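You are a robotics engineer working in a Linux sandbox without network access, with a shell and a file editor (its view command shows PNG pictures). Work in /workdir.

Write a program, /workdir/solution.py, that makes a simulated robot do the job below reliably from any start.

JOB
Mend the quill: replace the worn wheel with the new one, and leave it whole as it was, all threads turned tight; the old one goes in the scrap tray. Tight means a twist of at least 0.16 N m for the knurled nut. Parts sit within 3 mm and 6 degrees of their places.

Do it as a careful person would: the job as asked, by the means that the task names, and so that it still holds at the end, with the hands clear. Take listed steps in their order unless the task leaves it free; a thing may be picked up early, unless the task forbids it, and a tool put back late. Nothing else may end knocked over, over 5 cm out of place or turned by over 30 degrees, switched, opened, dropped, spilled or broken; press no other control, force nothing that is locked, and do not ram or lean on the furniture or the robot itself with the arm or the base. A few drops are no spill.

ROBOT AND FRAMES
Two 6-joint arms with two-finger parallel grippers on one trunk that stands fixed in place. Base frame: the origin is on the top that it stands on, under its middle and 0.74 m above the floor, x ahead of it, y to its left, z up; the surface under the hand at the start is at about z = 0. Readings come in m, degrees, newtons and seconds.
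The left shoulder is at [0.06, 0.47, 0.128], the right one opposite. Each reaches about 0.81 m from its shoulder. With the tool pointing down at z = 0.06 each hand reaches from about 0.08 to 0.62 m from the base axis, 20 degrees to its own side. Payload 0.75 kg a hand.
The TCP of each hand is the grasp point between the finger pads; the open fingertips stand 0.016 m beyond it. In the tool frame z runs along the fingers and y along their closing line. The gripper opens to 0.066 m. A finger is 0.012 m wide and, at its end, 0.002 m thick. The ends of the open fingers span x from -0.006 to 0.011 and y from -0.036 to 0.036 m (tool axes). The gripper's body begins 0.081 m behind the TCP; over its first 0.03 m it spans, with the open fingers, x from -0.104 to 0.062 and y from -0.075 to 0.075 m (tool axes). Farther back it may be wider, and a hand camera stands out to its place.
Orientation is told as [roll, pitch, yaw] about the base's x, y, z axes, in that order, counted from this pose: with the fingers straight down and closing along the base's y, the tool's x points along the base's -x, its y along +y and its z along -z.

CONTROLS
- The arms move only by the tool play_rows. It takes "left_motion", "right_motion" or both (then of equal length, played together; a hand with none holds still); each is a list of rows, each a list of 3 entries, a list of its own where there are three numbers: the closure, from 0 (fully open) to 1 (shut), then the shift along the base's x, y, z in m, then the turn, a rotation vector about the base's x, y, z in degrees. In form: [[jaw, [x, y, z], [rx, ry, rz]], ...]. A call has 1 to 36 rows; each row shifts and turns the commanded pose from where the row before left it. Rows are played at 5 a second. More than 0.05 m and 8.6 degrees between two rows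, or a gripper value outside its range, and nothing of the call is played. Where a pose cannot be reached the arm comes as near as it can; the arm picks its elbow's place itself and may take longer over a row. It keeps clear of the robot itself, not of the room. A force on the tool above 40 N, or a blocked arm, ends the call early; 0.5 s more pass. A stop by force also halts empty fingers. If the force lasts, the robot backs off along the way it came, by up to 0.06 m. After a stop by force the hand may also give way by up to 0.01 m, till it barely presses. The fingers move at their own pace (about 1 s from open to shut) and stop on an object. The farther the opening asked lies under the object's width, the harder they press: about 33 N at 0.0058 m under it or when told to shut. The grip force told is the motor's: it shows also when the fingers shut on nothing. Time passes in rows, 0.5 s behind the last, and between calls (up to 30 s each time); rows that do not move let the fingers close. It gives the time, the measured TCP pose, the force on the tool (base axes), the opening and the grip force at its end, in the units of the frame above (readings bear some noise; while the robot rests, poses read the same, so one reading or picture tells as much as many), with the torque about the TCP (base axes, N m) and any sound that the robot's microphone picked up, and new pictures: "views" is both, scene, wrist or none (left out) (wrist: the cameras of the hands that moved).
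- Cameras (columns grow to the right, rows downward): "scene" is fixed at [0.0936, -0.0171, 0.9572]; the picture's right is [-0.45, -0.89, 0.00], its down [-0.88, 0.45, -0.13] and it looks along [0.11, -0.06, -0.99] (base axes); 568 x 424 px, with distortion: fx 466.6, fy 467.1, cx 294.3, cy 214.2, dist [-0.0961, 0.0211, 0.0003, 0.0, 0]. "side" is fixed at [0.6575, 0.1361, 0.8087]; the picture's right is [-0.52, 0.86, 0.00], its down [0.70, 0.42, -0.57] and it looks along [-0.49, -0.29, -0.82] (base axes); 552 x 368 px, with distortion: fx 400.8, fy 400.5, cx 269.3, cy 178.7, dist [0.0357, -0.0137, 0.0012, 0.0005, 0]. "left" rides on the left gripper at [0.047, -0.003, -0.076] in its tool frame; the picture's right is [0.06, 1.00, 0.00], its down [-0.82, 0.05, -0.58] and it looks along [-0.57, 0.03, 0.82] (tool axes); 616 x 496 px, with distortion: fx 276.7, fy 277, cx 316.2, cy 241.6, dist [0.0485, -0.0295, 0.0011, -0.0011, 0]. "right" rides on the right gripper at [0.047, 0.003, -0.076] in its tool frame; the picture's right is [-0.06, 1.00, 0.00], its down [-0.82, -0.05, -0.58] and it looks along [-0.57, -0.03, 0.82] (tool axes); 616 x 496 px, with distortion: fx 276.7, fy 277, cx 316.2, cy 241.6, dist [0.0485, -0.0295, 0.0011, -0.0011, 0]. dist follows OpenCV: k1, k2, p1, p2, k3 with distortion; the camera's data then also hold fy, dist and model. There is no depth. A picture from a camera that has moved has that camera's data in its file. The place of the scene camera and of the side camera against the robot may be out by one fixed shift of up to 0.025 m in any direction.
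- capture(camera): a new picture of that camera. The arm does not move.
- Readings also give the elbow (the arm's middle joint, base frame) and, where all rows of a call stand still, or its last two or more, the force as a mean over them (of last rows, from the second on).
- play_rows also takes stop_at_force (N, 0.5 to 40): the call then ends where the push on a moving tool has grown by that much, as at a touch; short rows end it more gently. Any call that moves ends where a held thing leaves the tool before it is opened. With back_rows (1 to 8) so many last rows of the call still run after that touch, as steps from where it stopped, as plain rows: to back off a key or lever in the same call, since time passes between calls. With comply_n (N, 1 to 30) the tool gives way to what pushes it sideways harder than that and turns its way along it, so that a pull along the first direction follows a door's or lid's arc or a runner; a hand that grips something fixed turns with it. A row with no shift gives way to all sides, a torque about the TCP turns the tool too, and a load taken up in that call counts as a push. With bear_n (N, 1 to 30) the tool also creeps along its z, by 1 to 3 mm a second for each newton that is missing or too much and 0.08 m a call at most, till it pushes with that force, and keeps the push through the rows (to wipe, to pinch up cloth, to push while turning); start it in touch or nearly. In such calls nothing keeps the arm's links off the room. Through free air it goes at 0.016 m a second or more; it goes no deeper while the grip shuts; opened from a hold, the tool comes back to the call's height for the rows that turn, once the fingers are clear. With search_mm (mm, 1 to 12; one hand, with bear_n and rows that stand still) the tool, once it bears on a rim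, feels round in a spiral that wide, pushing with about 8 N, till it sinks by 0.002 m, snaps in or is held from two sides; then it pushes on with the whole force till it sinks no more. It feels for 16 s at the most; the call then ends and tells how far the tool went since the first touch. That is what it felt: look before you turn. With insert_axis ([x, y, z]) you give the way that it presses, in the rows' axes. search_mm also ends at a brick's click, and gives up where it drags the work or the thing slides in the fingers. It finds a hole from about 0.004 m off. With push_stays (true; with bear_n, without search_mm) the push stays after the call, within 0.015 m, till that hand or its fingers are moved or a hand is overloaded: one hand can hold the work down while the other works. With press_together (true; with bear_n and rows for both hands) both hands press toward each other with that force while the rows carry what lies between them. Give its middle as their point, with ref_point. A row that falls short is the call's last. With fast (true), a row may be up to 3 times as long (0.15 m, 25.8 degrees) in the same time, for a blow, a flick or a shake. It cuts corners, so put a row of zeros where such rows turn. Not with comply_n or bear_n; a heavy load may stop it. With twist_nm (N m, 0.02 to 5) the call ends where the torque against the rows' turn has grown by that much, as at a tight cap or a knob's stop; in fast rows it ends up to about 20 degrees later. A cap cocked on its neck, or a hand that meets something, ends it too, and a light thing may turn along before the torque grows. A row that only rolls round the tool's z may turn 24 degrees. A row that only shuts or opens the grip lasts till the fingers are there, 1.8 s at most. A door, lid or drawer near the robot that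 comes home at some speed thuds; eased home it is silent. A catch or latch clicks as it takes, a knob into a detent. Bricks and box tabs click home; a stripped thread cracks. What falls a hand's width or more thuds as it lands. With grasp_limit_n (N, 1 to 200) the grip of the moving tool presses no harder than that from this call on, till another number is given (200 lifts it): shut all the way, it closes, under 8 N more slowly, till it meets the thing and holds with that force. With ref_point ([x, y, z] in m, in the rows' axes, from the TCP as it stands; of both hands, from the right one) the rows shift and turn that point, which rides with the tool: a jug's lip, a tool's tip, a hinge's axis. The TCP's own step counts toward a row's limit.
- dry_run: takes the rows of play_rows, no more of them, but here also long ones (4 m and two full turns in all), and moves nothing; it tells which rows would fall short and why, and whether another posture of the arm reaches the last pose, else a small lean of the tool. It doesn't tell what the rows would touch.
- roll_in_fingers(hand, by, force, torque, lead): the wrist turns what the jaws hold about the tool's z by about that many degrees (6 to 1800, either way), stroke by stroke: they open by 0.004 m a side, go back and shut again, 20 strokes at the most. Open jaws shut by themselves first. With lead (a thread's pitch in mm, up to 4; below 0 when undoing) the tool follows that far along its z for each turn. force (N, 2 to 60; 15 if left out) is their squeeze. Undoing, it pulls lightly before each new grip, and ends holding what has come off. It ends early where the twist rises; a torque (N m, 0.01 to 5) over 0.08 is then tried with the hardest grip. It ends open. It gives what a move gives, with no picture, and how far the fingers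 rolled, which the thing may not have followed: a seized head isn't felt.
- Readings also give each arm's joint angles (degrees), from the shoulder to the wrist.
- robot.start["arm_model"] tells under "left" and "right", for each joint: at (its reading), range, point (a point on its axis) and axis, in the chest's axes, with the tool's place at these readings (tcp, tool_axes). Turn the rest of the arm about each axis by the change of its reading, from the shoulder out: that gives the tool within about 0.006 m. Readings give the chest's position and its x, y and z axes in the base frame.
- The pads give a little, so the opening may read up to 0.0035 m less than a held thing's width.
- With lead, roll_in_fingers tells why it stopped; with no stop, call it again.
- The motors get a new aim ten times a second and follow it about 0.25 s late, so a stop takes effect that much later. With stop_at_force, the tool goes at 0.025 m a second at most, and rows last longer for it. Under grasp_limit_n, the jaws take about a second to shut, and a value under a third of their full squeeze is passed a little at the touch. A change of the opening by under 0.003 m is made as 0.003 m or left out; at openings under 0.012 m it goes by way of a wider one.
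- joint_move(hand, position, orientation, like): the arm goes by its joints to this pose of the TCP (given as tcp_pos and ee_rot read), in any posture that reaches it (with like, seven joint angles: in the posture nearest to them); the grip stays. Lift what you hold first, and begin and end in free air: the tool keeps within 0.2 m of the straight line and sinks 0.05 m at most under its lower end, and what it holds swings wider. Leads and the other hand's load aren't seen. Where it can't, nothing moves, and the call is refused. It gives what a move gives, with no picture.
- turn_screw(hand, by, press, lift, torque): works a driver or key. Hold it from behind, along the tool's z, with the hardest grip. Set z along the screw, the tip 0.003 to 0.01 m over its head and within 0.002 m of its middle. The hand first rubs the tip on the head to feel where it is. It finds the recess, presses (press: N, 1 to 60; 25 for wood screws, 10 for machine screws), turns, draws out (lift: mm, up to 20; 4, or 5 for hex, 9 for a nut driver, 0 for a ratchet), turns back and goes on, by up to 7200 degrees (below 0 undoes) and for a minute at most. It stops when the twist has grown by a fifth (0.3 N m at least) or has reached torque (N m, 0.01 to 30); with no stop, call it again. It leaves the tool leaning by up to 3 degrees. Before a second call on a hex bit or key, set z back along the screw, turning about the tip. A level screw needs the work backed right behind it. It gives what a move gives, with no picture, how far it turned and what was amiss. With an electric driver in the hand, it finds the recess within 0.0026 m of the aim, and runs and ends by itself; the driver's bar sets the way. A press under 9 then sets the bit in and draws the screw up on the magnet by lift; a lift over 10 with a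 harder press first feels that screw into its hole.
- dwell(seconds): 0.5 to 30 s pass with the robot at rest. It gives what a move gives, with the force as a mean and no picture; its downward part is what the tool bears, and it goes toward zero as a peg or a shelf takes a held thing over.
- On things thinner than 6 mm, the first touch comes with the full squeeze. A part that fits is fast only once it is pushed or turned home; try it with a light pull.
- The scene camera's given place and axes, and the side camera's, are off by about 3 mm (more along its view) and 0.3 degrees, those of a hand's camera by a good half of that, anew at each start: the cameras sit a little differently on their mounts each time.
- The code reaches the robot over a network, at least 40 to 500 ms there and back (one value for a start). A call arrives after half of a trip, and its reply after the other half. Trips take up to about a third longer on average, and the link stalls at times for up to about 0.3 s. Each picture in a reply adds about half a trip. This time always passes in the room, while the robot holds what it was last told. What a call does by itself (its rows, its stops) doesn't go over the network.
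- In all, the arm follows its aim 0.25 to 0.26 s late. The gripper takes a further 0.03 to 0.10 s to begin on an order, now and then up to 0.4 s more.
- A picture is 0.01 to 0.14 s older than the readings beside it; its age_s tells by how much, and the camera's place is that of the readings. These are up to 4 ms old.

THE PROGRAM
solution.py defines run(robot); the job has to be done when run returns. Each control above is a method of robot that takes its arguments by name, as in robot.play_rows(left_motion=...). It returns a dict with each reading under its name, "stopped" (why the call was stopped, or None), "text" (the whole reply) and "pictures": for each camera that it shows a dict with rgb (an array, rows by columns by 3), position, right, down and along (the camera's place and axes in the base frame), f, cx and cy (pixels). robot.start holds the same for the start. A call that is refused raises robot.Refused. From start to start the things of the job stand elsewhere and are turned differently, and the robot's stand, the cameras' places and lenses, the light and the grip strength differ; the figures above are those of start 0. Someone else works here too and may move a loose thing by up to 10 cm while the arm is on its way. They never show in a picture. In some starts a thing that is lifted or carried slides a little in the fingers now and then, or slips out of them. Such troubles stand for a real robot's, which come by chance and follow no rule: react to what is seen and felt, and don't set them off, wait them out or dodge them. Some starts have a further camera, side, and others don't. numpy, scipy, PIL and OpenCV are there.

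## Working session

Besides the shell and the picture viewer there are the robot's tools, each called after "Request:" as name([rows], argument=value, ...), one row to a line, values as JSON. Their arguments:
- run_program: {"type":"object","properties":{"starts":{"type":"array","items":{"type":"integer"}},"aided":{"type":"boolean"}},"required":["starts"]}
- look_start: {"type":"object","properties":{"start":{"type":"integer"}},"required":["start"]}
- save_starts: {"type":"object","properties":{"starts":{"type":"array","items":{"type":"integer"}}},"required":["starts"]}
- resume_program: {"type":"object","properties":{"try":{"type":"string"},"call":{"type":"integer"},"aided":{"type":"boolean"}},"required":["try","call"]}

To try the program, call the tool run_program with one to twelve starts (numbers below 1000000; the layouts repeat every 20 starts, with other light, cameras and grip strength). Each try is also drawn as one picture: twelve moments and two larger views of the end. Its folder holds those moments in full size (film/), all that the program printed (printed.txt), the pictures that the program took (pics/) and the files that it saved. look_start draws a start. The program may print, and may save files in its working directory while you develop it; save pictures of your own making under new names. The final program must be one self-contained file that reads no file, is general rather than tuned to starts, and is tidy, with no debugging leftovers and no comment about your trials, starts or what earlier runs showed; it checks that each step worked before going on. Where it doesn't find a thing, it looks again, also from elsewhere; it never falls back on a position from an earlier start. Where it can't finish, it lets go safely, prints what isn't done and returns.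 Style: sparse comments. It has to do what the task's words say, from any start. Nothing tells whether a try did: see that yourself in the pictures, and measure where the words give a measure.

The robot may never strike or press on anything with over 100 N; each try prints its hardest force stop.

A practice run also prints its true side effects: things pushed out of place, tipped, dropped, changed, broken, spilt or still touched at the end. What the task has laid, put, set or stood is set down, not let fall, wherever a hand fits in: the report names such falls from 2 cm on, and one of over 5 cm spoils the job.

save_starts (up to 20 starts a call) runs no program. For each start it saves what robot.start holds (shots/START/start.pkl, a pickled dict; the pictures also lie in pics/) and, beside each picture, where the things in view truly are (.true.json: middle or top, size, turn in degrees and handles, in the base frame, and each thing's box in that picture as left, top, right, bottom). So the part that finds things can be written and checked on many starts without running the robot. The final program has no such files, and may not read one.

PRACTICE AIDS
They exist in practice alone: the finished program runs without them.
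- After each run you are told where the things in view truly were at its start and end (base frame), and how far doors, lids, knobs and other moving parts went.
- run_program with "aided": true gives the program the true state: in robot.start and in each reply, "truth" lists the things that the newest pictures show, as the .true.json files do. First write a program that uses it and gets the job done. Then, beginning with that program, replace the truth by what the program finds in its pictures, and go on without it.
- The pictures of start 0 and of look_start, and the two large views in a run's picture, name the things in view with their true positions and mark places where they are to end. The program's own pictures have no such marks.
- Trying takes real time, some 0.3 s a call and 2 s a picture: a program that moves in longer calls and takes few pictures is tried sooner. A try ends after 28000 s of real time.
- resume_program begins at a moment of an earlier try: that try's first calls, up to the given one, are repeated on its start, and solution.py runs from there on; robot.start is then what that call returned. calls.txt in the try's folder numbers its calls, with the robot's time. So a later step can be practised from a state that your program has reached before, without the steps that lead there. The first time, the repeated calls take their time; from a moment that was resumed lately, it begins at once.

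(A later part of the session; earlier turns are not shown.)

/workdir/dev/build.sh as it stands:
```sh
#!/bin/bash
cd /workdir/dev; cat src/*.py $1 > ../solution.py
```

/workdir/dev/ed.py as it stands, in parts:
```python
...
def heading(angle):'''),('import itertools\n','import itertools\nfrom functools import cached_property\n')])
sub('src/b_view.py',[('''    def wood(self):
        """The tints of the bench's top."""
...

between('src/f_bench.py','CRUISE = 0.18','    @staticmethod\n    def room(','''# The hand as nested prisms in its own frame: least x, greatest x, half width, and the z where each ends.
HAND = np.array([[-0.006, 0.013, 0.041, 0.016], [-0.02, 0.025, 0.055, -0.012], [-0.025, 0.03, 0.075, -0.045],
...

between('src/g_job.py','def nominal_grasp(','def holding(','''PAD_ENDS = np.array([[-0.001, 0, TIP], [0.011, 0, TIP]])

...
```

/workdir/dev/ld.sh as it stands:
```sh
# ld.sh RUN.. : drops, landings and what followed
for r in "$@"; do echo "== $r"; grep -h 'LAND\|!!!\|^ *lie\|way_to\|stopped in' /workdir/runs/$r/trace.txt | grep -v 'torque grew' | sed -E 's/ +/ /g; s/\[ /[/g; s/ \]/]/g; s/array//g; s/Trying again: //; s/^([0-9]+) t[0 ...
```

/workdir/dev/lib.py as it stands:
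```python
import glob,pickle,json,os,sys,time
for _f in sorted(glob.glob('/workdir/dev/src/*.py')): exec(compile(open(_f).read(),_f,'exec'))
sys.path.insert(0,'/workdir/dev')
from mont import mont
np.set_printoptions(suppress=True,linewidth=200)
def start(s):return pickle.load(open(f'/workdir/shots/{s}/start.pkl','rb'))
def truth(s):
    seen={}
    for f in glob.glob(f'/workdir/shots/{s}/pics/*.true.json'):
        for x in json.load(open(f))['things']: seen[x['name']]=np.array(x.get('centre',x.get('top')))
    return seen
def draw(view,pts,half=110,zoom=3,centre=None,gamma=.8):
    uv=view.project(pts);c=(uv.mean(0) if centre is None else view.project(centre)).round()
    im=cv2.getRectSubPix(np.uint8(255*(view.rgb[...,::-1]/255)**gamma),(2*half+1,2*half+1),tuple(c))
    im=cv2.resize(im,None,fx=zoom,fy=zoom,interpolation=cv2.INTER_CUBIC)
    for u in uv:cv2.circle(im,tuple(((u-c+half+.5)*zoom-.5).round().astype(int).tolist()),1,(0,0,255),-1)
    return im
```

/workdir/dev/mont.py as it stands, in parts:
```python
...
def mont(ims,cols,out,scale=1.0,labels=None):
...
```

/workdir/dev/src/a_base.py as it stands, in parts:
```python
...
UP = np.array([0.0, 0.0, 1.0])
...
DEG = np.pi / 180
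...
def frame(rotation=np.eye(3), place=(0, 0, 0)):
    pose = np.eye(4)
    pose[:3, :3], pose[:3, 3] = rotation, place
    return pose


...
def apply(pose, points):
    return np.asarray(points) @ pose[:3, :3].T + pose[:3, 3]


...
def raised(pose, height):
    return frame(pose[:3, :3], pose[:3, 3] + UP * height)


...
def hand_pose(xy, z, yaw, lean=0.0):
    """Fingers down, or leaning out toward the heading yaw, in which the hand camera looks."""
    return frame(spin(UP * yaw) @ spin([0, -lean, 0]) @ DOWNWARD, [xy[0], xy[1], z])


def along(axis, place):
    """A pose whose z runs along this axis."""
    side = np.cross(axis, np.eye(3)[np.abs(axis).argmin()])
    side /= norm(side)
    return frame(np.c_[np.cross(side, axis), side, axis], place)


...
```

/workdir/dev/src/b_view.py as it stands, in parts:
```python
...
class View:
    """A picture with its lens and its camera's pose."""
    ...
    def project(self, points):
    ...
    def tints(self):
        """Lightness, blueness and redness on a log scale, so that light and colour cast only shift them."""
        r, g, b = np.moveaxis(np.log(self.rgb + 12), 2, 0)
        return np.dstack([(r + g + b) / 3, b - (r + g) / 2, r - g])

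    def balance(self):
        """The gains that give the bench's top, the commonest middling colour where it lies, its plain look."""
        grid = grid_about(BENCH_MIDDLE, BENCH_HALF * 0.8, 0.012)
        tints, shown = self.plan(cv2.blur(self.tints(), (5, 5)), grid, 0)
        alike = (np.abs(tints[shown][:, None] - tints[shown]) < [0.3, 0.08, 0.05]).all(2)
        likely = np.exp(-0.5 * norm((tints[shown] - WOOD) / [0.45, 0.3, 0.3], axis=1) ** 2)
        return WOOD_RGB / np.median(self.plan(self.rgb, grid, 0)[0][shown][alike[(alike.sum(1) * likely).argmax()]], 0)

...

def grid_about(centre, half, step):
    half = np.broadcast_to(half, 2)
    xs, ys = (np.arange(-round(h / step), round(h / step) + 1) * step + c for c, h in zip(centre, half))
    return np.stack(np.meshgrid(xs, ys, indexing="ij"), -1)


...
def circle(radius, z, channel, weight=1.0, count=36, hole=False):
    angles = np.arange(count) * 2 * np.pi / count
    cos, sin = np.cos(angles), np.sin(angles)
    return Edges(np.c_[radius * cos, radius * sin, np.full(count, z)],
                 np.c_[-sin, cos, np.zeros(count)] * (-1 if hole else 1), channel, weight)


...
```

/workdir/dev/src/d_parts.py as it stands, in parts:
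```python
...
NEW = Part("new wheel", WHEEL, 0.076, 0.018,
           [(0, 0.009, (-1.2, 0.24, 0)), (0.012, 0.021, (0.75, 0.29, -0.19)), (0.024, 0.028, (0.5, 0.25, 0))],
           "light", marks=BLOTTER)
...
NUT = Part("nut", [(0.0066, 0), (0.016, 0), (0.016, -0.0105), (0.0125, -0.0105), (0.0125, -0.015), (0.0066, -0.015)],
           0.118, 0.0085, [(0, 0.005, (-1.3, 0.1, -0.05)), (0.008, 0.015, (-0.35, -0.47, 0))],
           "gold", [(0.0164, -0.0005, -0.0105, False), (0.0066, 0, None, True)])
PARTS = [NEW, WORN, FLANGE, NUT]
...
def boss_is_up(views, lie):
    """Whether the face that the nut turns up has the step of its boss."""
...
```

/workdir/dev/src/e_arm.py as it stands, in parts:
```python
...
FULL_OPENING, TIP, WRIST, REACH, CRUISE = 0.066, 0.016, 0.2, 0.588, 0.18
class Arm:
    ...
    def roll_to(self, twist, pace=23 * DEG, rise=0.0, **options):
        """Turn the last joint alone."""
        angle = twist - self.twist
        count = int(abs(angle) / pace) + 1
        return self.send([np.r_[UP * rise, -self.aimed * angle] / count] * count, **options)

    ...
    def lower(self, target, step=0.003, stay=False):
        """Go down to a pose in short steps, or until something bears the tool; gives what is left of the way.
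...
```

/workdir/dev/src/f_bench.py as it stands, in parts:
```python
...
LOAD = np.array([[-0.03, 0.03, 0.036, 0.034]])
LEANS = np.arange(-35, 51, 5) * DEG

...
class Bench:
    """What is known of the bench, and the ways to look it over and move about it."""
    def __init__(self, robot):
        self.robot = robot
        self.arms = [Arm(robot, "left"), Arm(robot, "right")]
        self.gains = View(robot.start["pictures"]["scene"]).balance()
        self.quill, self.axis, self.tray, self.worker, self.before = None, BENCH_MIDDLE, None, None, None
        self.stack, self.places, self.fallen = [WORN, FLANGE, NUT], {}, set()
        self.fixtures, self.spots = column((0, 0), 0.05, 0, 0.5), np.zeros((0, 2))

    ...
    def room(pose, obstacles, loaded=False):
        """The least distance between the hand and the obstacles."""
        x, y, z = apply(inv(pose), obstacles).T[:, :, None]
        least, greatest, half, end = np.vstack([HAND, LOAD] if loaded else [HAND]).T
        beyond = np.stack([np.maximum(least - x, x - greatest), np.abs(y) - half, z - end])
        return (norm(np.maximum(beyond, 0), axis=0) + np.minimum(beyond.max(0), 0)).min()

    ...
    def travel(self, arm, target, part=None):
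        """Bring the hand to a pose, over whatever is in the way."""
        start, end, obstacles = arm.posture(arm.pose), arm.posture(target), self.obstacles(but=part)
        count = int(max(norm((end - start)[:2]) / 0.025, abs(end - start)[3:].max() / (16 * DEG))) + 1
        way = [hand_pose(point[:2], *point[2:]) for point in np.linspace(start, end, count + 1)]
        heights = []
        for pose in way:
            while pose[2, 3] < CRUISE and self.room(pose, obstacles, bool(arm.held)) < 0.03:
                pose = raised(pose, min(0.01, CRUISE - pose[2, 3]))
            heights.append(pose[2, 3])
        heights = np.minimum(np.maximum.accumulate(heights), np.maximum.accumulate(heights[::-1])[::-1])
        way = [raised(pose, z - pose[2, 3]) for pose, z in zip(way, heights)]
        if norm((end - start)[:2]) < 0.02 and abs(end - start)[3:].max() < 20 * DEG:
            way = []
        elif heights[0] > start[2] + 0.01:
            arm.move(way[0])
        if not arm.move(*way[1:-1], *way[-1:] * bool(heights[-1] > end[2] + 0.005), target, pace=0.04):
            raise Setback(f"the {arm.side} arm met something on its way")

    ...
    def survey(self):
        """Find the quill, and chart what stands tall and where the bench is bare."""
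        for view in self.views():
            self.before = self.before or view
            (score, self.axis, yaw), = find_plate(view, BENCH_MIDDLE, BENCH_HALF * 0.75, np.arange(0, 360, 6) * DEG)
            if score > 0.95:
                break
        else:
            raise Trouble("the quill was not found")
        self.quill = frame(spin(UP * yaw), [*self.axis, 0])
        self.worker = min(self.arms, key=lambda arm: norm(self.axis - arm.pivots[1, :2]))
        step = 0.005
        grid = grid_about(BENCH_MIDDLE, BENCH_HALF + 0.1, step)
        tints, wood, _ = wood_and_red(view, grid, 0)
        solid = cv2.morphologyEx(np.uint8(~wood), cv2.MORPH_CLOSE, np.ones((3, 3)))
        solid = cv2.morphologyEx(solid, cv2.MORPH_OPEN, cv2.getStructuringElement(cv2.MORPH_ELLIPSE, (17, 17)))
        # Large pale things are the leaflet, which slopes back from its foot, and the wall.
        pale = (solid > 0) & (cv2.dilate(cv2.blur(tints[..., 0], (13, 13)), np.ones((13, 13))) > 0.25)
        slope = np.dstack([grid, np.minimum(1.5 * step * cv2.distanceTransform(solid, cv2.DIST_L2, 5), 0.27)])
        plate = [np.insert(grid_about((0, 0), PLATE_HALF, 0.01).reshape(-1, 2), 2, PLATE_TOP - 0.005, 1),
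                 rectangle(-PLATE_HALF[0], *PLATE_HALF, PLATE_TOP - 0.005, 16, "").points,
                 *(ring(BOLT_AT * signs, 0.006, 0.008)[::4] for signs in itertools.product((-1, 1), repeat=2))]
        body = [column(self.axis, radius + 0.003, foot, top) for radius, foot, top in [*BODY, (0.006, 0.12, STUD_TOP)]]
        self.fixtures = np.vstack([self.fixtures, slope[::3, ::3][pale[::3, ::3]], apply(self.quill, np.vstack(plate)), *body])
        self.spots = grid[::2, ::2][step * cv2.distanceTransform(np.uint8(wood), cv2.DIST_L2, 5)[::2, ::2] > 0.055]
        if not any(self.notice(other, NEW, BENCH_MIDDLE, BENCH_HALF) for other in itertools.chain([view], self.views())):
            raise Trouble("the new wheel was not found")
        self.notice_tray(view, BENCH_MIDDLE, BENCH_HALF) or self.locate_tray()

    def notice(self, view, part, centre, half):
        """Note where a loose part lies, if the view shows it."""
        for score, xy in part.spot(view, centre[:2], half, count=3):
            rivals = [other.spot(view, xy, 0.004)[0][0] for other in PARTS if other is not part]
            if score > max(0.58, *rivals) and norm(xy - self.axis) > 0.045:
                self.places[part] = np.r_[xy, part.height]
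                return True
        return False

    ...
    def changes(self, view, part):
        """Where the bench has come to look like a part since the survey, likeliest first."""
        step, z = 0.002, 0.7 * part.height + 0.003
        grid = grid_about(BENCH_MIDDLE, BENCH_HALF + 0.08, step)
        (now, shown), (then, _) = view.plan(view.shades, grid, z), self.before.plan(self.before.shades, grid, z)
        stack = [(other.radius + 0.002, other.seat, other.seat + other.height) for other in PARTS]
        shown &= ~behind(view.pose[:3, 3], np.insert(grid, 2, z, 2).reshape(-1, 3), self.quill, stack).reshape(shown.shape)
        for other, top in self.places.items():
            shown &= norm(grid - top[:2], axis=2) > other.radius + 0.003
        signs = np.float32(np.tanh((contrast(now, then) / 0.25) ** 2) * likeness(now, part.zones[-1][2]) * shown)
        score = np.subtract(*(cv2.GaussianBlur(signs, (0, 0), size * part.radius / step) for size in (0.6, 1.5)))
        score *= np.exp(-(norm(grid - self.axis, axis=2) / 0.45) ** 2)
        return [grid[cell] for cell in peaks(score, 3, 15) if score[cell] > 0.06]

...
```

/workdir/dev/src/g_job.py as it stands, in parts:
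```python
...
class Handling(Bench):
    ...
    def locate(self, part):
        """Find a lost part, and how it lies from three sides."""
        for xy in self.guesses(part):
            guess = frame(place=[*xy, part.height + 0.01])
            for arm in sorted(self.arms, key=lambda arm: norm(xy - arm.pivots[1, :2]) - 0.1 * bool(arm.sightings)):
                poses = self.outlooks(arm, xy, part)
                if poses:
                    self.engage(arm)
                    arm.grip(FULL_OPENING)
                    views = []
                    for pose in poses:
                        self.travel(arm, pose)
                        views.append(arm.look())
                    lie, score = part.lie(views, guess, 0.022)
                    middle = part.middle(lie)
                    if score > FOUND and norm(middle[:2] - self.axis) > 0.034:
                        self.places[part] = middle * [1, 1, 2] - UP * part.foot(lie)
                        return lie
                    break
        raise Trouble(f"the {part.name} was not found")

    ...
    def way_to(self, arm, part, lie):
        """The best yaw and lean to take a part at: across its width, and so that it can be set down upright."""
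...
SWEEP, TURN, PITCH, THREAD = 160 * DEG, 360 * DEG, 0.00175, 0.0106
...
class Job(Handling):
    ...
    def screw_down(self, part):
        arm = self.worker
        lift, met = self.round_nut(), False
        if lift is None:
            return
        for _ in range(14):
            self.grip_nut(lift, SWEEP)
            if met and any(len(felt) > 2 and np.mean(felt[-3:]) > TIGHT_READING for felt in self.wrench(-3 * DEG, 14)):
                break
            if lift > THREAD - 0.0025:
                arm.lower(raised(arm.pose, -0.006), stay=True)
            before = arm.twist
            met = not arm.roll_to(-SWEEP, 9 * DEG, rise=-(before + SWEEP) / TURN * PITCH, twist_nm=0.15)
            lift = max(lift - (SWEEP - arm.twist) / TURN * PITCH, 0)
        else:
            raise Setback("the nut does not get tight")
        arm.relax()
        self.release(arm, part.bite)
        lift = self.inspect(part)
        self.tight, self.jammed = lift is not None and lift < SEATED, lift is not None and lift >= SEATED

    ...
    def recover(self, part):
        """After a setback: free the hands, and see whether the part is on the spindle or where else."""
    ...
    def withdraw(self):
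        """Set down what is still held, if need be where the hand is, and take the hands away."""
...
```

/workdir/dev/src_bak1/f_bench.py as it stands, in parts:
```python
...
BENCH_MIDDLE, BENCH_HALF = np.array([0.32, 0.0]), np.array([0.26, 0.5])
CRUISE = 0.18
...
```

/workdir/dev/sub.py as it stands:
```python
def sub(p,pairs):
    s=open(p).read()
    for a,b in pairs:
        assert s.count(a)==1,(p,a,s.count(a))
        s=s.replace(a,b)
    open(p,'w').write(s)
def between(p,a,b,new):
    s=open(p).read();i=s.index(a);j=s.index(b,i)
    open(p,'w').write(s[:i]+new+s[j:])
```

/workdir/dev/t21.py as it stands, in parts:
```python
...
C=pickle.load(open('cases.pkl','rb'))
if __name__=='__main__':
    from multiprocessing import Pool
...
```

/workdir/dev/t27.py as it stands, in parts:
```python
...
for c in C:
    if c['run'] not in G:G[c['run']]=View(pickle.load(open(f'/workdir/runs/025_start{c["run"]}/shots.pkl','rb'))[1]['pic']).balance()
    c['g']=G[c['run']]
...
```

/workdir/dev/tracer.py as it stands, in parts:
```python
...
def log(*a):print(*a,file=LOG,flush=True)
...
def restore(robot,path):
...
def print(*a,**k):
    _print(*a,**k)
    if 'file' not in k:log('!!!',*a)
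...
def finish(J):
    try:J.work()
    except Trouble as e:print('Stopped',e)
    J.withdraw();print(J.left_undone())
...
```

View /workdir/dev/m.png

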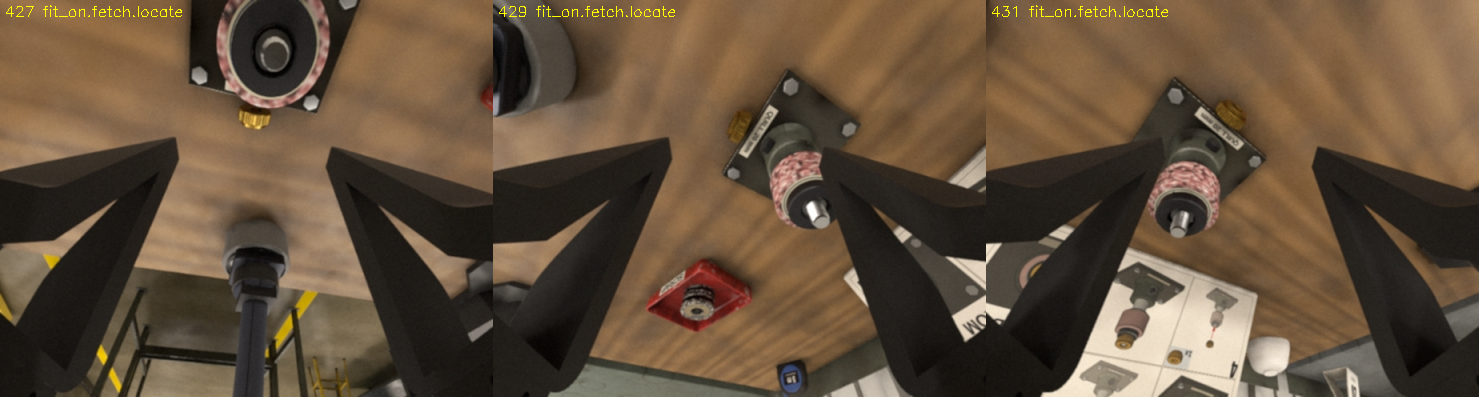

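```bash
cd /workdir/dev; python3 - <<'E'
from sub import *
sub('src/f_bench.py',[
("np.abs(y) - half, z - end])","np.abs(y) - half, np.maximum(z - end, -WRIST - 0.05 - z)])"),
("""            while pose[2, 3] < CRUISE and self.room(pose, obstacles, bool(arm.held)) < 0.03:
                pose = raised(pose, min(0.01, CRUISE - pose[2, 3]))
""","""            for ceiling, wanted in ((CRUISE, 0.03), (HIGHEST, 0.005)):
                while pose[2, 3] < ceiling and self.room(pose, obstacles, bool(arm.held)) < wanted:
                    pose = raised(pose, min(0.01, ceiling - pose[2, 3]))
"""),
("LEANS = np.arange(-35, 51, 5) * DEG","LEANS, HIGHEST = np.arange(-35, 51, 5) * DEG, 0.3"),
("""        slope = np.dstack([grid, np.minimum(1.5 * step * cv2.distanceTransform(solid, cv2.DIST_L2, 5), 0.27)])
""","""        rows = np.arange(len(grid))[:, None]
        depth = step * (rows - np.maximum.accumulate(rows * ~pale))
        slope = np.dstack([grid, np.minimum(1.4 * depth, 0.27)])
"""),
("if score > max(0.58, *rivals) and norm(xy - self.axis) > 0.045:","if score > max(0.58, *rivals) and norm(xy - self.axis) > 0.045 and self.open_at(xy):"),
("""    def notice(self, view""","""    def open_at(self, xy):
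        return norm(self.fixtures[self.fixtures[:, 2] > 0.05, :2] - xy, axis=1).min() > 0.011

    def notice(self, view"""),
("grid = grid_about(BENCH_MIDDLE, BENCH_HALF + 0.08, step)","grid = grid_about(BENCH_MIDDLE, BENCH_HALF + 0.14, step)"),
("if score[cell] > 0.06]","if score[cell] > 0.06 and self.open_at(grid[cell])]"),
])
sub('src/g_job.py',[
("""                    middle = part.middle(lie)
""","""                    if part is NUT and abs(lie[2, 2]) > 0.85 and boss_is_up(views, lie) != (lie[2, 2] < 0):
                        lie = along(-lie[:3, 2], apply(lie, -UP * part.height))
                    middle = part.middle(lie)
"""),
("""            before = arm.twist
            met = not arm.roll_to(-SWEEP, 9 * DEG, rise=-(before + SWEEP) / TURN * PITCH, twist_nm=0.15)
""","""            height = arm.pose[2, 3]
            met = not arm.roll_to(-SWEEP, 9 * DEG, rise=-(arm.twist + SWEEP) / TURN * PITCH, twist_nm=0.15)
            if arm.pose[2, 3] > height + 0.001:
                arm.lower(raised(arm.pose, height - 0.004 - arm.pose[2, 3]))
                continue
""")])
E
cat > t29.py <<'E'
from lib import *
class Rb:
    def __init__(s,pic):s.start=start(0);s.pic=pic
    def capture(s,camera):return {'pictures':{'scene':s.pic}}
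Bench.park=lambda s,a:None
ims=[];lab=[];seen=set()
def bench(run):
    S=pickle.load(open(run+'/shots.pkl','rb'))
    J=Job(Rb(S[0]['pic']));J.gains=View(S[0]['pic']).balance();J.survey();return J,S
if __name__=='__main__':
  for run in sorted(glob.glob('/workdir/runs/02[345]_*'))+sorted(glob.glob('/workdir/runs/01[46]_*')):
    k=int(run.split('start')[1])%20
    if k in seen:continue
    try:J,S=bench(run)
    except Exception as e:print(run,repr(e));continue
    seen.add(k);ob=J.fixtures[(norm(J.fixtures[:,:2]-J.axis,axis=1)>.09)]
    r=min(J.room(hand_pose(J.axis,.139,y*DEG),ob) for y in range(0,360,10))
    tall=J.fixtures[J.fixtures[:,2]>.05]
    w=J.way_to(J.worker,NEW,frame(place=J.places[NEW]))
    print(run[-11:],'room at quill %.0f'%(r*1e3),'new to tall %.0f'%(norm(tall[:,:2]-J.places[NEW][:2],axis=1).min()*1e3),np.round(np.array(w)/DEG) if w else None)
    im=np.ascontiguousarray(S[0]['pic']['rgb'][...,::-1]);v=View(S[0]['pic'])
    for p,q in zip(v.project(ob*[1,1,0]),ob):cv2.circle(im,tuple(map(int,p)),1,(255-int(min(q[2],.27)*900),0,int(min(q[2],.27)*900)),-1)
    ims.append(im);lab.append(run[-7:])
  mont(ims[:12],4,'m.png',.68,lab)
E
python3 t29.py
```

```text
023_start39 room at quill 122 new to tall 95 [87. 30.]
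023_start50 room at quill 70 new to tall 119 [-18.   0.]
023_start51 room at quill 50 new to tall 199 [-34.   0.]
023_start52 room at quill 125 new to tall 109 [-9.  0.]
023_start53 room at quill 49 new to tall 267 [-38.   0.]
023_start54 room at quill 85 new to tall 173 [-36.   0.]
023_start55 room at quill 120 new to tall 180 [-41.   0.]
023_start56 room at quill 84 new to tall 183 [-51.   0.]
023_start57 room at quill 135 new to tall 168 [-14.   0.]
023_start58 room at quill 87 new to tall 81 [-11.   0.]
023_start60 room at quill 57 new to tall 119 [82. 15.]
023_start61 room at quill 96 new to tall 115 [-53.   0.]
024_start62 room at quill 115 new to tall 76 [-77.  25.]
025_start63 room at quill 70 new to tall 117 [-46.   0.]
025_start64 room at quill 134 new to tall 217 [-28.   0.]
025_start65 room at quill 133 new to tall 158 [-37.   0.]
025_start66 room at quill 122 new to tall 246 [-21.   0.]
025_start67 room at quill 130 new to tall 232 [-31.   0.]
025_start68 room at quill 94 new to tall 129 [-39.   0.]
025_start69 room at quill 52 new to tall 221 [-45.   0.]
```

View /workdir/dev/m.png

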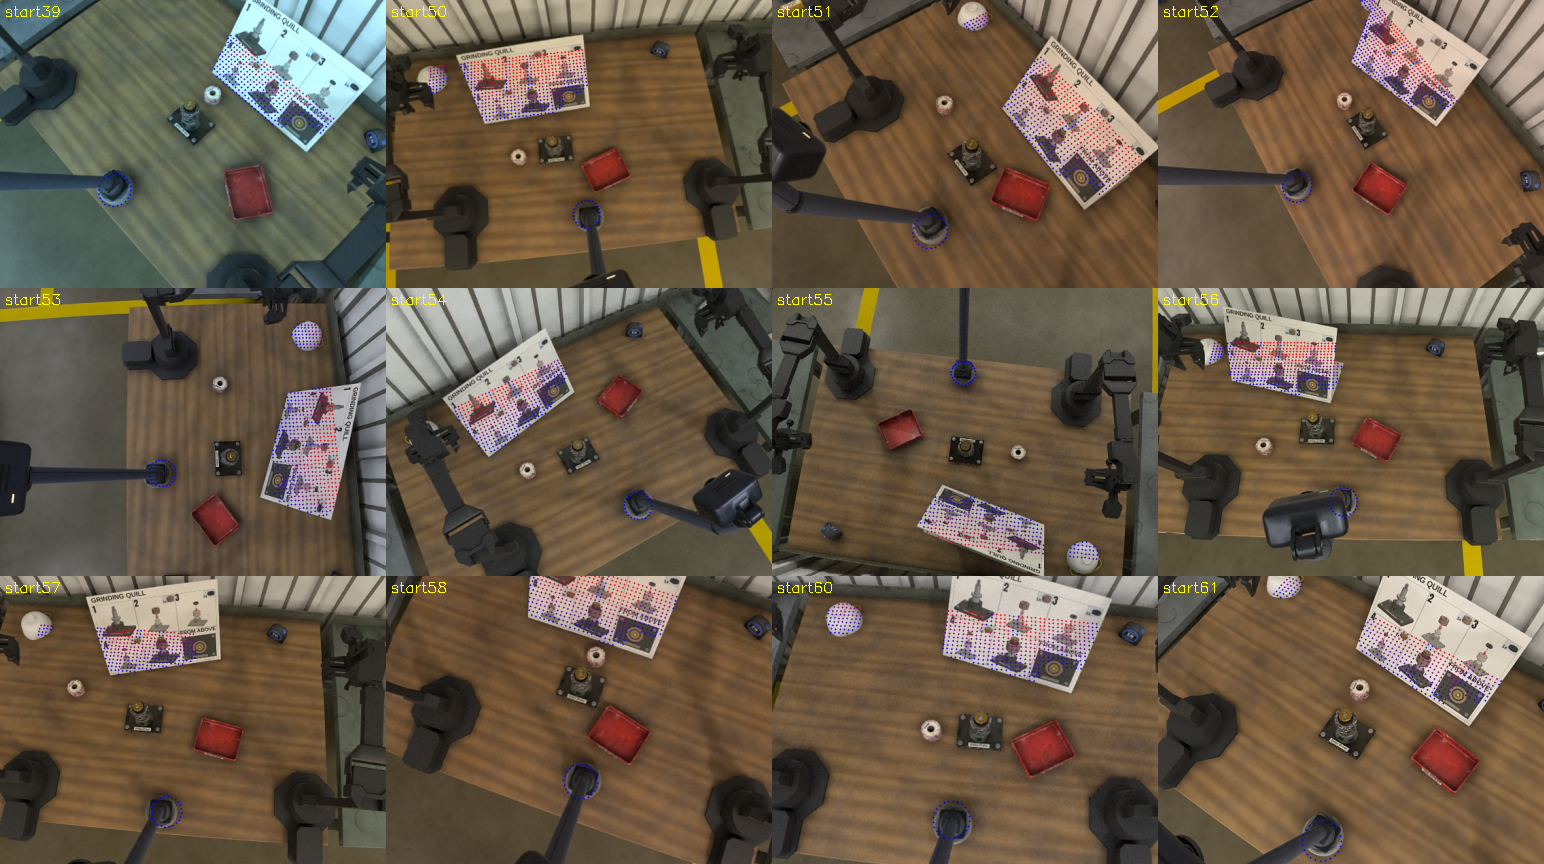

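```bash
cd /workdir/dev; python3 - <<'E'
from sub import *
between('src/f_bench.py',"        solid = cv2.morphologyEx(np.uint8(~wood)","        rows = np.arange(len(grid))",'''        solid = cv2.morphologyEx(np.uint8(~wood), cv2.MORPH_CLOSE, disc(5))
        solid = cv2.morphologyEx(solid, cv2.MORPH_OPEN, disc(17)) * (norm(grid - self.axis, axis=2) > 0.11)
        # Large pale things are the leaflet, which slopes back from its foot, and the wall.
        pale = solid * (cv2.dilate(cv2.blur(tints[..., 0], (13, 13)), np.ones((15, 15))) > 0.25)
        pale = cv2.dilate(cv2.morphologyEx(pale, cv2.MORPH_CLOSE, disc(25)), np.ones((1, 7))) > 0
''')
sub('src/b_view.py',[("def grid_about(","def disc(size):\n    return cv2.getStructuringElement(cv2.MORPH_ELLIPSE, (size, size))\n\n\ndef grid_about(")])
E
python3 t29.py
```

```text
023_start39 room at quill 122 new to tall 95 [87. 30.]
023_start50 room at quill 70 new to tall 119 [-18.   0.]
023_start51 room at quill 50 new to tall 199 [-34.   0.]
023_start52 room at quill 125 new to tall 109 [-9.  0.]
023_start53 room at quill 49 new to tall 267 [-38.   0.]
023_start54 room at quill 85 new to tall 173 [-36.   0.]
023_start55 room at quill 120 new to tall 180 [-41.   0.]
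023_start56 room at quill 84 new to tall 183 [-51.   0.]
023_start57 room at quill 135 new to tall 158 [-14.   0.]
023_start58 room at quill 87 new to tall 81 [-11.   0.]
023_start60 room at quill 57 new to tall 119 [82. 15.]
023_start61 room at quill 96 new to tall 115 [-53.   0.]
024_start62 room at quill 114 new to tall 76 [-77.  25.]
025_start63 room at quill 70 new to tall 117 [-46.   0.]
025_start64 room at quill 134 new to tall 210 [-28.   0.]
025_start65 room at quill 133 new to tall 158 [-37.   0.]
025_start66 room at quill 122 new to tall 246 [-21.   0.]
025_start67 room at quill 130 new to tall 232 [-31.   0.]
025_start68 room at quill 94 new to tall 129 [-39.   0.]
025_start69 room at quill 52 new to tall 221 [-45.   0.]
```

View /workdir/dev/m.png

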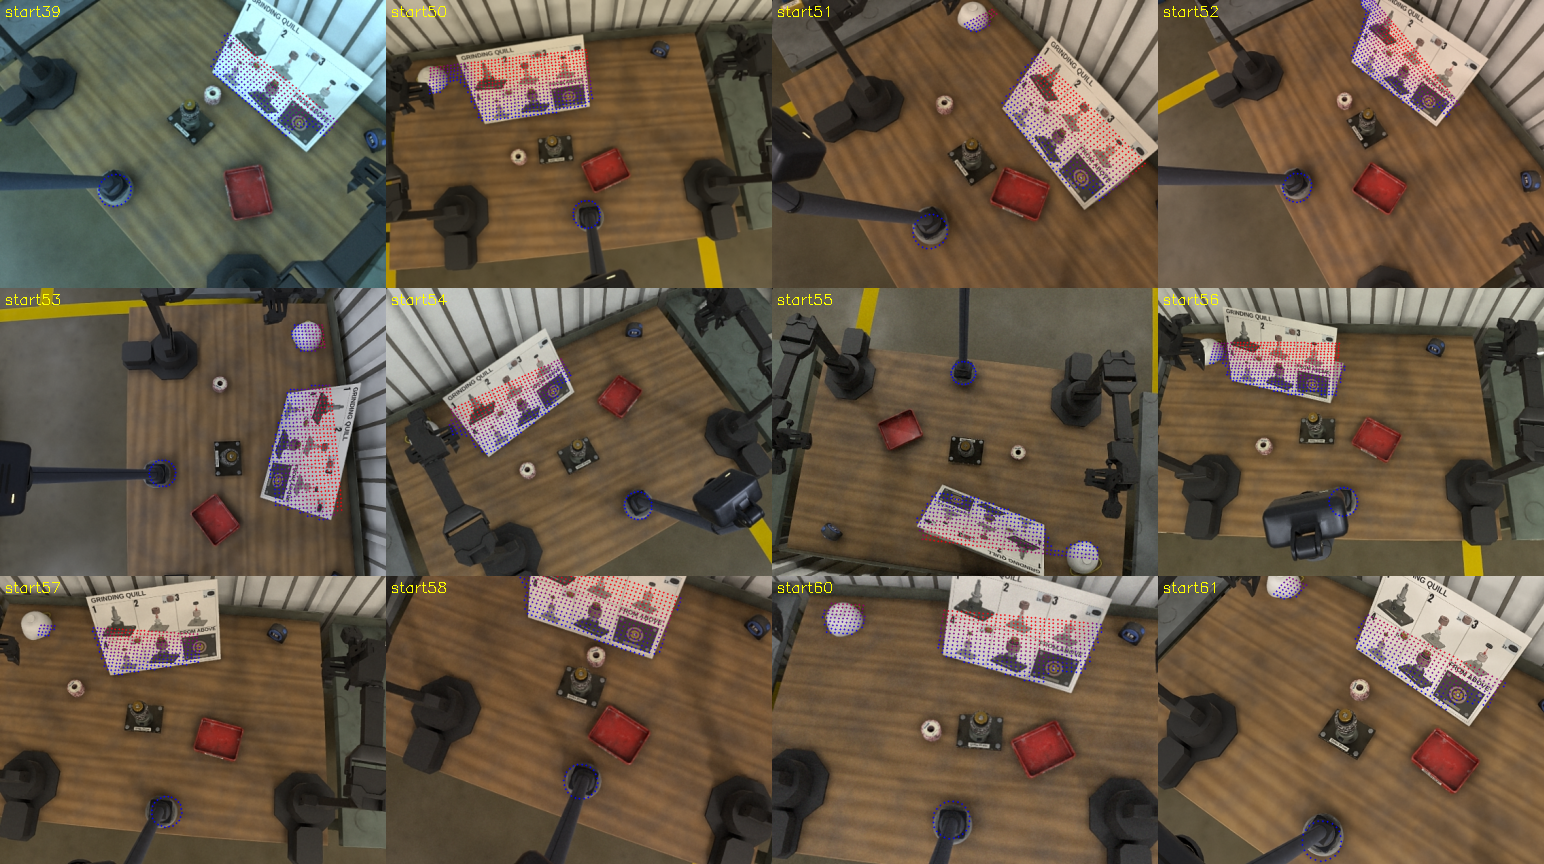

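```bash
cd /workdir/dev; sed -n '421,425p' ../runs/025_start63/calls.txt | cut -c1-150; ls ../runs/025_start{63,69,70,74} | grep 'ck_\(recover\|screw\|fit_on_nut\)' | tr '\n' ' '; cat > rs.sh <<'E'
#!/bin/bash
# rs.sh RUN:CALL ... : build a program that resumes whichever of these checkpoints it is started at
cd /workdir/dev; cat > x.py <<F
CANDS='$*'.split()
def main(robot):
    import glob,re
    def when(c):
        r,n=c.split(':')
        return [float(l.split()[1][1:]) for l in open(f'/workdir/runs/{r}/trace.txt') if re.match(r'\d+ t\d',l) and int(l.split()[0])<=int(n)][-1]
    r,n=min(CANDS,key=lambda c:abs(when(c)-robot.start['time_s'])).split(':')
    f=sorted(glob.glob(f'/workdir/runs/{r}/ck_*_{n}.pkl'))[0];log('resumed',f)
    J=restore(robot,f)
    if 'recover' in f:
        part=next(p for p in PARTS if p.name[:3]==f.split('_')[-2])
        try:J.recover(part)
        except Trouble as e:print('Stopped',e);J.withdraw();return
    finish(J)
F
./build.sh "tracer.py x.py"
E
chmod +x rs.sh
```

```text
421 582.0 s play_rows
422 588.5 s play_rows
423 588.6 s capture
424 589.6 s play_rows
425 597.4 s play_rows
ck_fit_on_nut_296.pkl ck_fit_on_nut_342.pkl ck_fit_on_nut_423.pkl ck_recover_nut_323.pkl ck_recover_nut_406.pkl ck_recover_nut_97.pkl ck_fit_on_nut_555.pkl ck_recover_fla_262.pkl ck_recover_fla_302.pkl ck_recover_fla_369.pkl ck_recover_fla_412.pkl ck_recover_fla_450.pkl ck_recover_fla_490.pkl ck_recover_nut_620.pkl ck_screw_down_nut_590.pkl ck_recover_nut_113.pkl ck_recover_nut_80.pkl ck_recover_nut_86.pkl 
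```

```bash
cd /workdir/dev; ./rs.sh 025_start63:423 025_start69:590 025_start70:113 025_start74:86
```

```text
(no output)
```

Request:
resume_program(try="runs/025_start63", call=423, aided=true)

```text
start 63: the program ran to its end; ended at 615 s after 9 calls; force stops 0; side effects: none; picture: runs/026_start63/film.png
truly, at the start (base frame, m): new wheel middle [0.381, 0.127, 0.016], turned -167.0 degrees; wheel flange middle [0.265, 0.05, 0.113], turned -90.0 degrees; knurled nut middle [0.265, 0.05, 0.126], turned -90.0 degrees; worn wheel middle [0.265, 0.05, 0.092], turned -90.0 degrees; scrap tray top [0.3, -0.25, 0.004], turned -105.0 degrees; scrap tray middle [0.3, -0.25, 0.013], turned -105.0 degrees; leaflet middle [0.567, 0.132, 0.133], turned -83.0 degrees
truly, at the end (base frame, m): new wheel middle [0.265, 0.05, 0.092], turned 176.0 degrees; wheel flange middle [0.265, 0.05, 0.113], turned -86.0 degrees; knurled nut middle [0.201, 0.047, 0.016], turned -86.0 degrees; worn wheel middle [0.3, -0.251, 0.02], turned -153.0 degrees; scrap tray top [0.301, -0.25, 0.004], turned -105.0 degrees; dust mask middle [0.62, 0.54, 0.032], turned -65.0 degrees; tape measure middle [0.64, -0.42, 0.033], turned -120.0 degrees; scrap tray middle [0.301, -0.25, 0.013], turned -105.0 degrees; leaflet middle [0.567, 0.132, 0.133], turned -83.0 degrees
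Stopped the nut lies where no hand gets at it
['fitting the nut', 'tightening the nut']
```

Request:
resume_program(try="runs/025_start69", call=590, aided=true)

```text
start 69: the program ran to its end; ended at 1051 s after 86 calls; force stops 0; side effects: qw flange was dropped, not set down; picture: runs/027_start69/film.png
truly, at the start (base frame, m): new wheel middle [0.291, 0.24, 0.016], turned -19.0 degrees; wheel flange middle [0.265, 0.0, 0.113], turned -90.0 degrees; knurled nut middle [0.265, 0.0, 0.126], turned -90.0 degrees; worn wheel middle [0.265, 0.0, 0.092], turned -90.0 degrees; scrap tray top [0.268, -0.289, 0.004], turned -78.0 degrees; leaflet middle [0.533, -0.136, 0.133], turned -94.0 degrees; scrap tray middle [0.268, -0.289, 0.013], turned -78.0 degrees
truly, at the end (base frame, m): new wheel middle [0.265, 0.0, 0.092], turned -42.0 degrees; wheel flange middle [0.265, 0.0, 0.113], turned 51.0 degrees; knurled nut middle [0.265, 0.0, 0.126], turned 165.0 degrees; worn wheel middle [0.268, -0.292, 0.02], turned -118.0 degrees; scrap tray top [0.269, -0.288, 0.004], turned -78.0 degrees; dust mask middle [0.62, 0.49, 0.032], turned -65.0 degrees; tape measure middle [0.64, -0.47, 0.033], turned -120.0 degrees; scrap tray middle [0.269, -0.288, 0.013], turned -78.0 degrees; leaflet middle [0.533, -0.136, 0.133], turned -94.0 degrees
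[]
```

Request:
resume_program(try="runs/025_start74", call=86, aided=true)

```text
start 74: the program ran to its end; ended at 1150 s after 660 calls; force stops 4, the hardest at 68 N; side effects: none; picture: runs/028_start74/film.png
truly, at the start (base frame, m): new wheel middle [0.297, 0.291, 0.016], turned -51.0 degrees; wheel flange middle [0.265, 0.1, 0.113], turned -90.0 degrees; knurled nut middle [0.265, 0.1, 0.126], turned -90.0 degrees; worn wheel middle [0.265, 0.1, 0.092], turned -90.0 degrees; scrap tray top [0.401, -0.159, 0.004], turned -66.0 degrees; scrap tray middle [0.401, -0.159, 0.013], turned -66.0 degrees; leaflet middle [0.557, 0.215, 0.133], turned -78.0 degrees
truly, at the end (base frame, m): new wheel middle [0.265, 0.1, 0.092], turned -74.0 degrees; wheel flange middle [0.265, 0.1, 0.113], turned -89.0 degrees; knurled nut middle [0.059, 0.037, 0.008], turned 44.0 degrees; worn wheel middle [0.397, -0.16, 0.02], turned -132.0 degrees; scrap tray top [0.402, -0.158, 0.004], turned -65.0 degrees; leaflet middle [0.557, 0.215, 0.133], turned -78.0 degrees; dust mask middle [0.62, 0.59, 0.032], turned -65.0 degrees; tape measure middle [0.64, -0.37, 0.033], turned -120.0 degrees; scrap tray middle [0.402, -0.158, 0.013], turned -65.0 degrees; torch middle [0.63, -0.78, 0.022], turned -78.0 degrees
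Trying again: the nut slipped out of the fingers
Trying again: the fingers met something above the nut
Trying again: something is in the way of the nut
Trying again: the fingers met something above the nut
Trying again: the fingers met something above the nut
Stopped the nut was not found
['fitting the nut', 'tightening the nut']
```

```bash
cd /workdir; W=600 bash dev/ld.sh 028_start74; grep -n 'checkpoint' runs/028_start74/trace.txt | awk '{print $3}' | tr '\n' ' '
```

```text
== 028_start74
 nut[-306.7 65.5 9.4] t180 2.39 W [-37. 0.] W [-79. 0.] nut[-306.9 65.4 7.7] t180 2.40 W [-133. -35.] nut[-307.3 67.6 7.9] t178 2.42 nut[-307.5 67. 7.8] t178 2.44
STOP 301 fetch.put_aside.travel.move the held thing left the t nut[97.6 -23.6 31.] t130 1.25 nut[41.6 11.2 17.] t58 0.88 nut[-32.2 60. 16.4] t89 0.61 nut[-60.8 16.2 26.7] t56 1.60 nut[-57. 16.1 22.2] t57 1.59 W [-2. 25.] nut[-57.6 16.4 22.3] t57 1.56 nut[-58. 16.4 22.6] t57 1.58
!!! the fingers met something above the nut nut[-41.5 11. 16.5] t107 0.66 nut[-323.2 83.2 6.7] t1 2.33 W [-122. -35.] nut[-322.3 85.8 7.] t178 2.40 nut[-322.3 85.4 7.] t178 2.35 nut[-135.6 -1.2 18.] t91 1.85 W [-79. 0.] nut[-135.2 -2.3 17.9] t88 1.50 nut[-135.6 -2.2 18.2] t88 1.60
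STOP 442 pick.take.come_round.settle the force on the tool pas
STOP 443 fetch.pick.take.settle the force on the tool pas nut[-136.2 0. 19.4] t91 1.46 W [-79. 0.] nut[-136.3 0. 19.4] t92 1.42 nut[-136. 0. 19.4] t93 1.39
STOP 466 pick.take.come_round.settle the force on the tool pas
STOP 467 fetch.pick.take.settle the force on the tool pas
!!! something is in the way of the nut nut[-123.8 -0.3 19.5] t90 1.82 W [-72. 0.] nut[-122.3 1.6 19.9] t88 1.82 nut[-122.8 2.1 20.2] t89 1.68
!!! the fingers met something above the nut nut[-117.9 0.8 15.1] t90 2.02 W [-71. 0.] nut[-119.9 0.8 15.7] t93 1.66 nut[-120. 1.2 17.] t91 1.65
!!! the fingers met something above the nut nut[-116. 1.6 16.5] t90 1.87 W [-71. 0.] nut[-116.8 2.4 16.7] t88 1.74 nut[-118.1 2.8 17.3] t90 1.55 nut[-130. 13. 12.5] t1 2.06 W [-83. 0.] nut[-129.1 13.5 12.4] t1 2.11 nut[-129.4 13.2 11.2] t3 2.01 nut[-211.7 -69. 12.8] t157 1.19 nut[56.8 -7.6 30.4] t84 0.16 nut[30.6 58.7 15.3] t90 0.30 nut[30.9 58.3 15.7] t89 0.31 nut[-45.9 15.8 16.4] t74 0.71 nut[-47. 14.8 16.6] t71 1.00 nut[-46.4 -13.3 16.7] t74 0.81 nut[29.7 -55.1 15.6] t91 0.26 nut[42.4 -42.8 16.6] t111 0.24 nut[-206. -63.9 12.9] t154 1.17
!!! Stopped the nut was not found
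!!! ['fitting the nut', 'tightening the nut']
recover_nut_86 remove_fla_101 remove_wor_128 scrap_wor_170 fit_on_new_186 slide_on_new_201 fit_on_fla_232 slide_on_fla_244 fit_on_nut_273 recover_nut_301 fit_on_nut_352 recover_nut_378 fit_on_nut_378 recover_nut_476 fit_on_nut_495 recover_nut_516 fit_on_nut_518 recover_nut_540 fit_on_nut_542 slide_on_nut_615 screw_down_nut_647 fit_on_nut_651 
```

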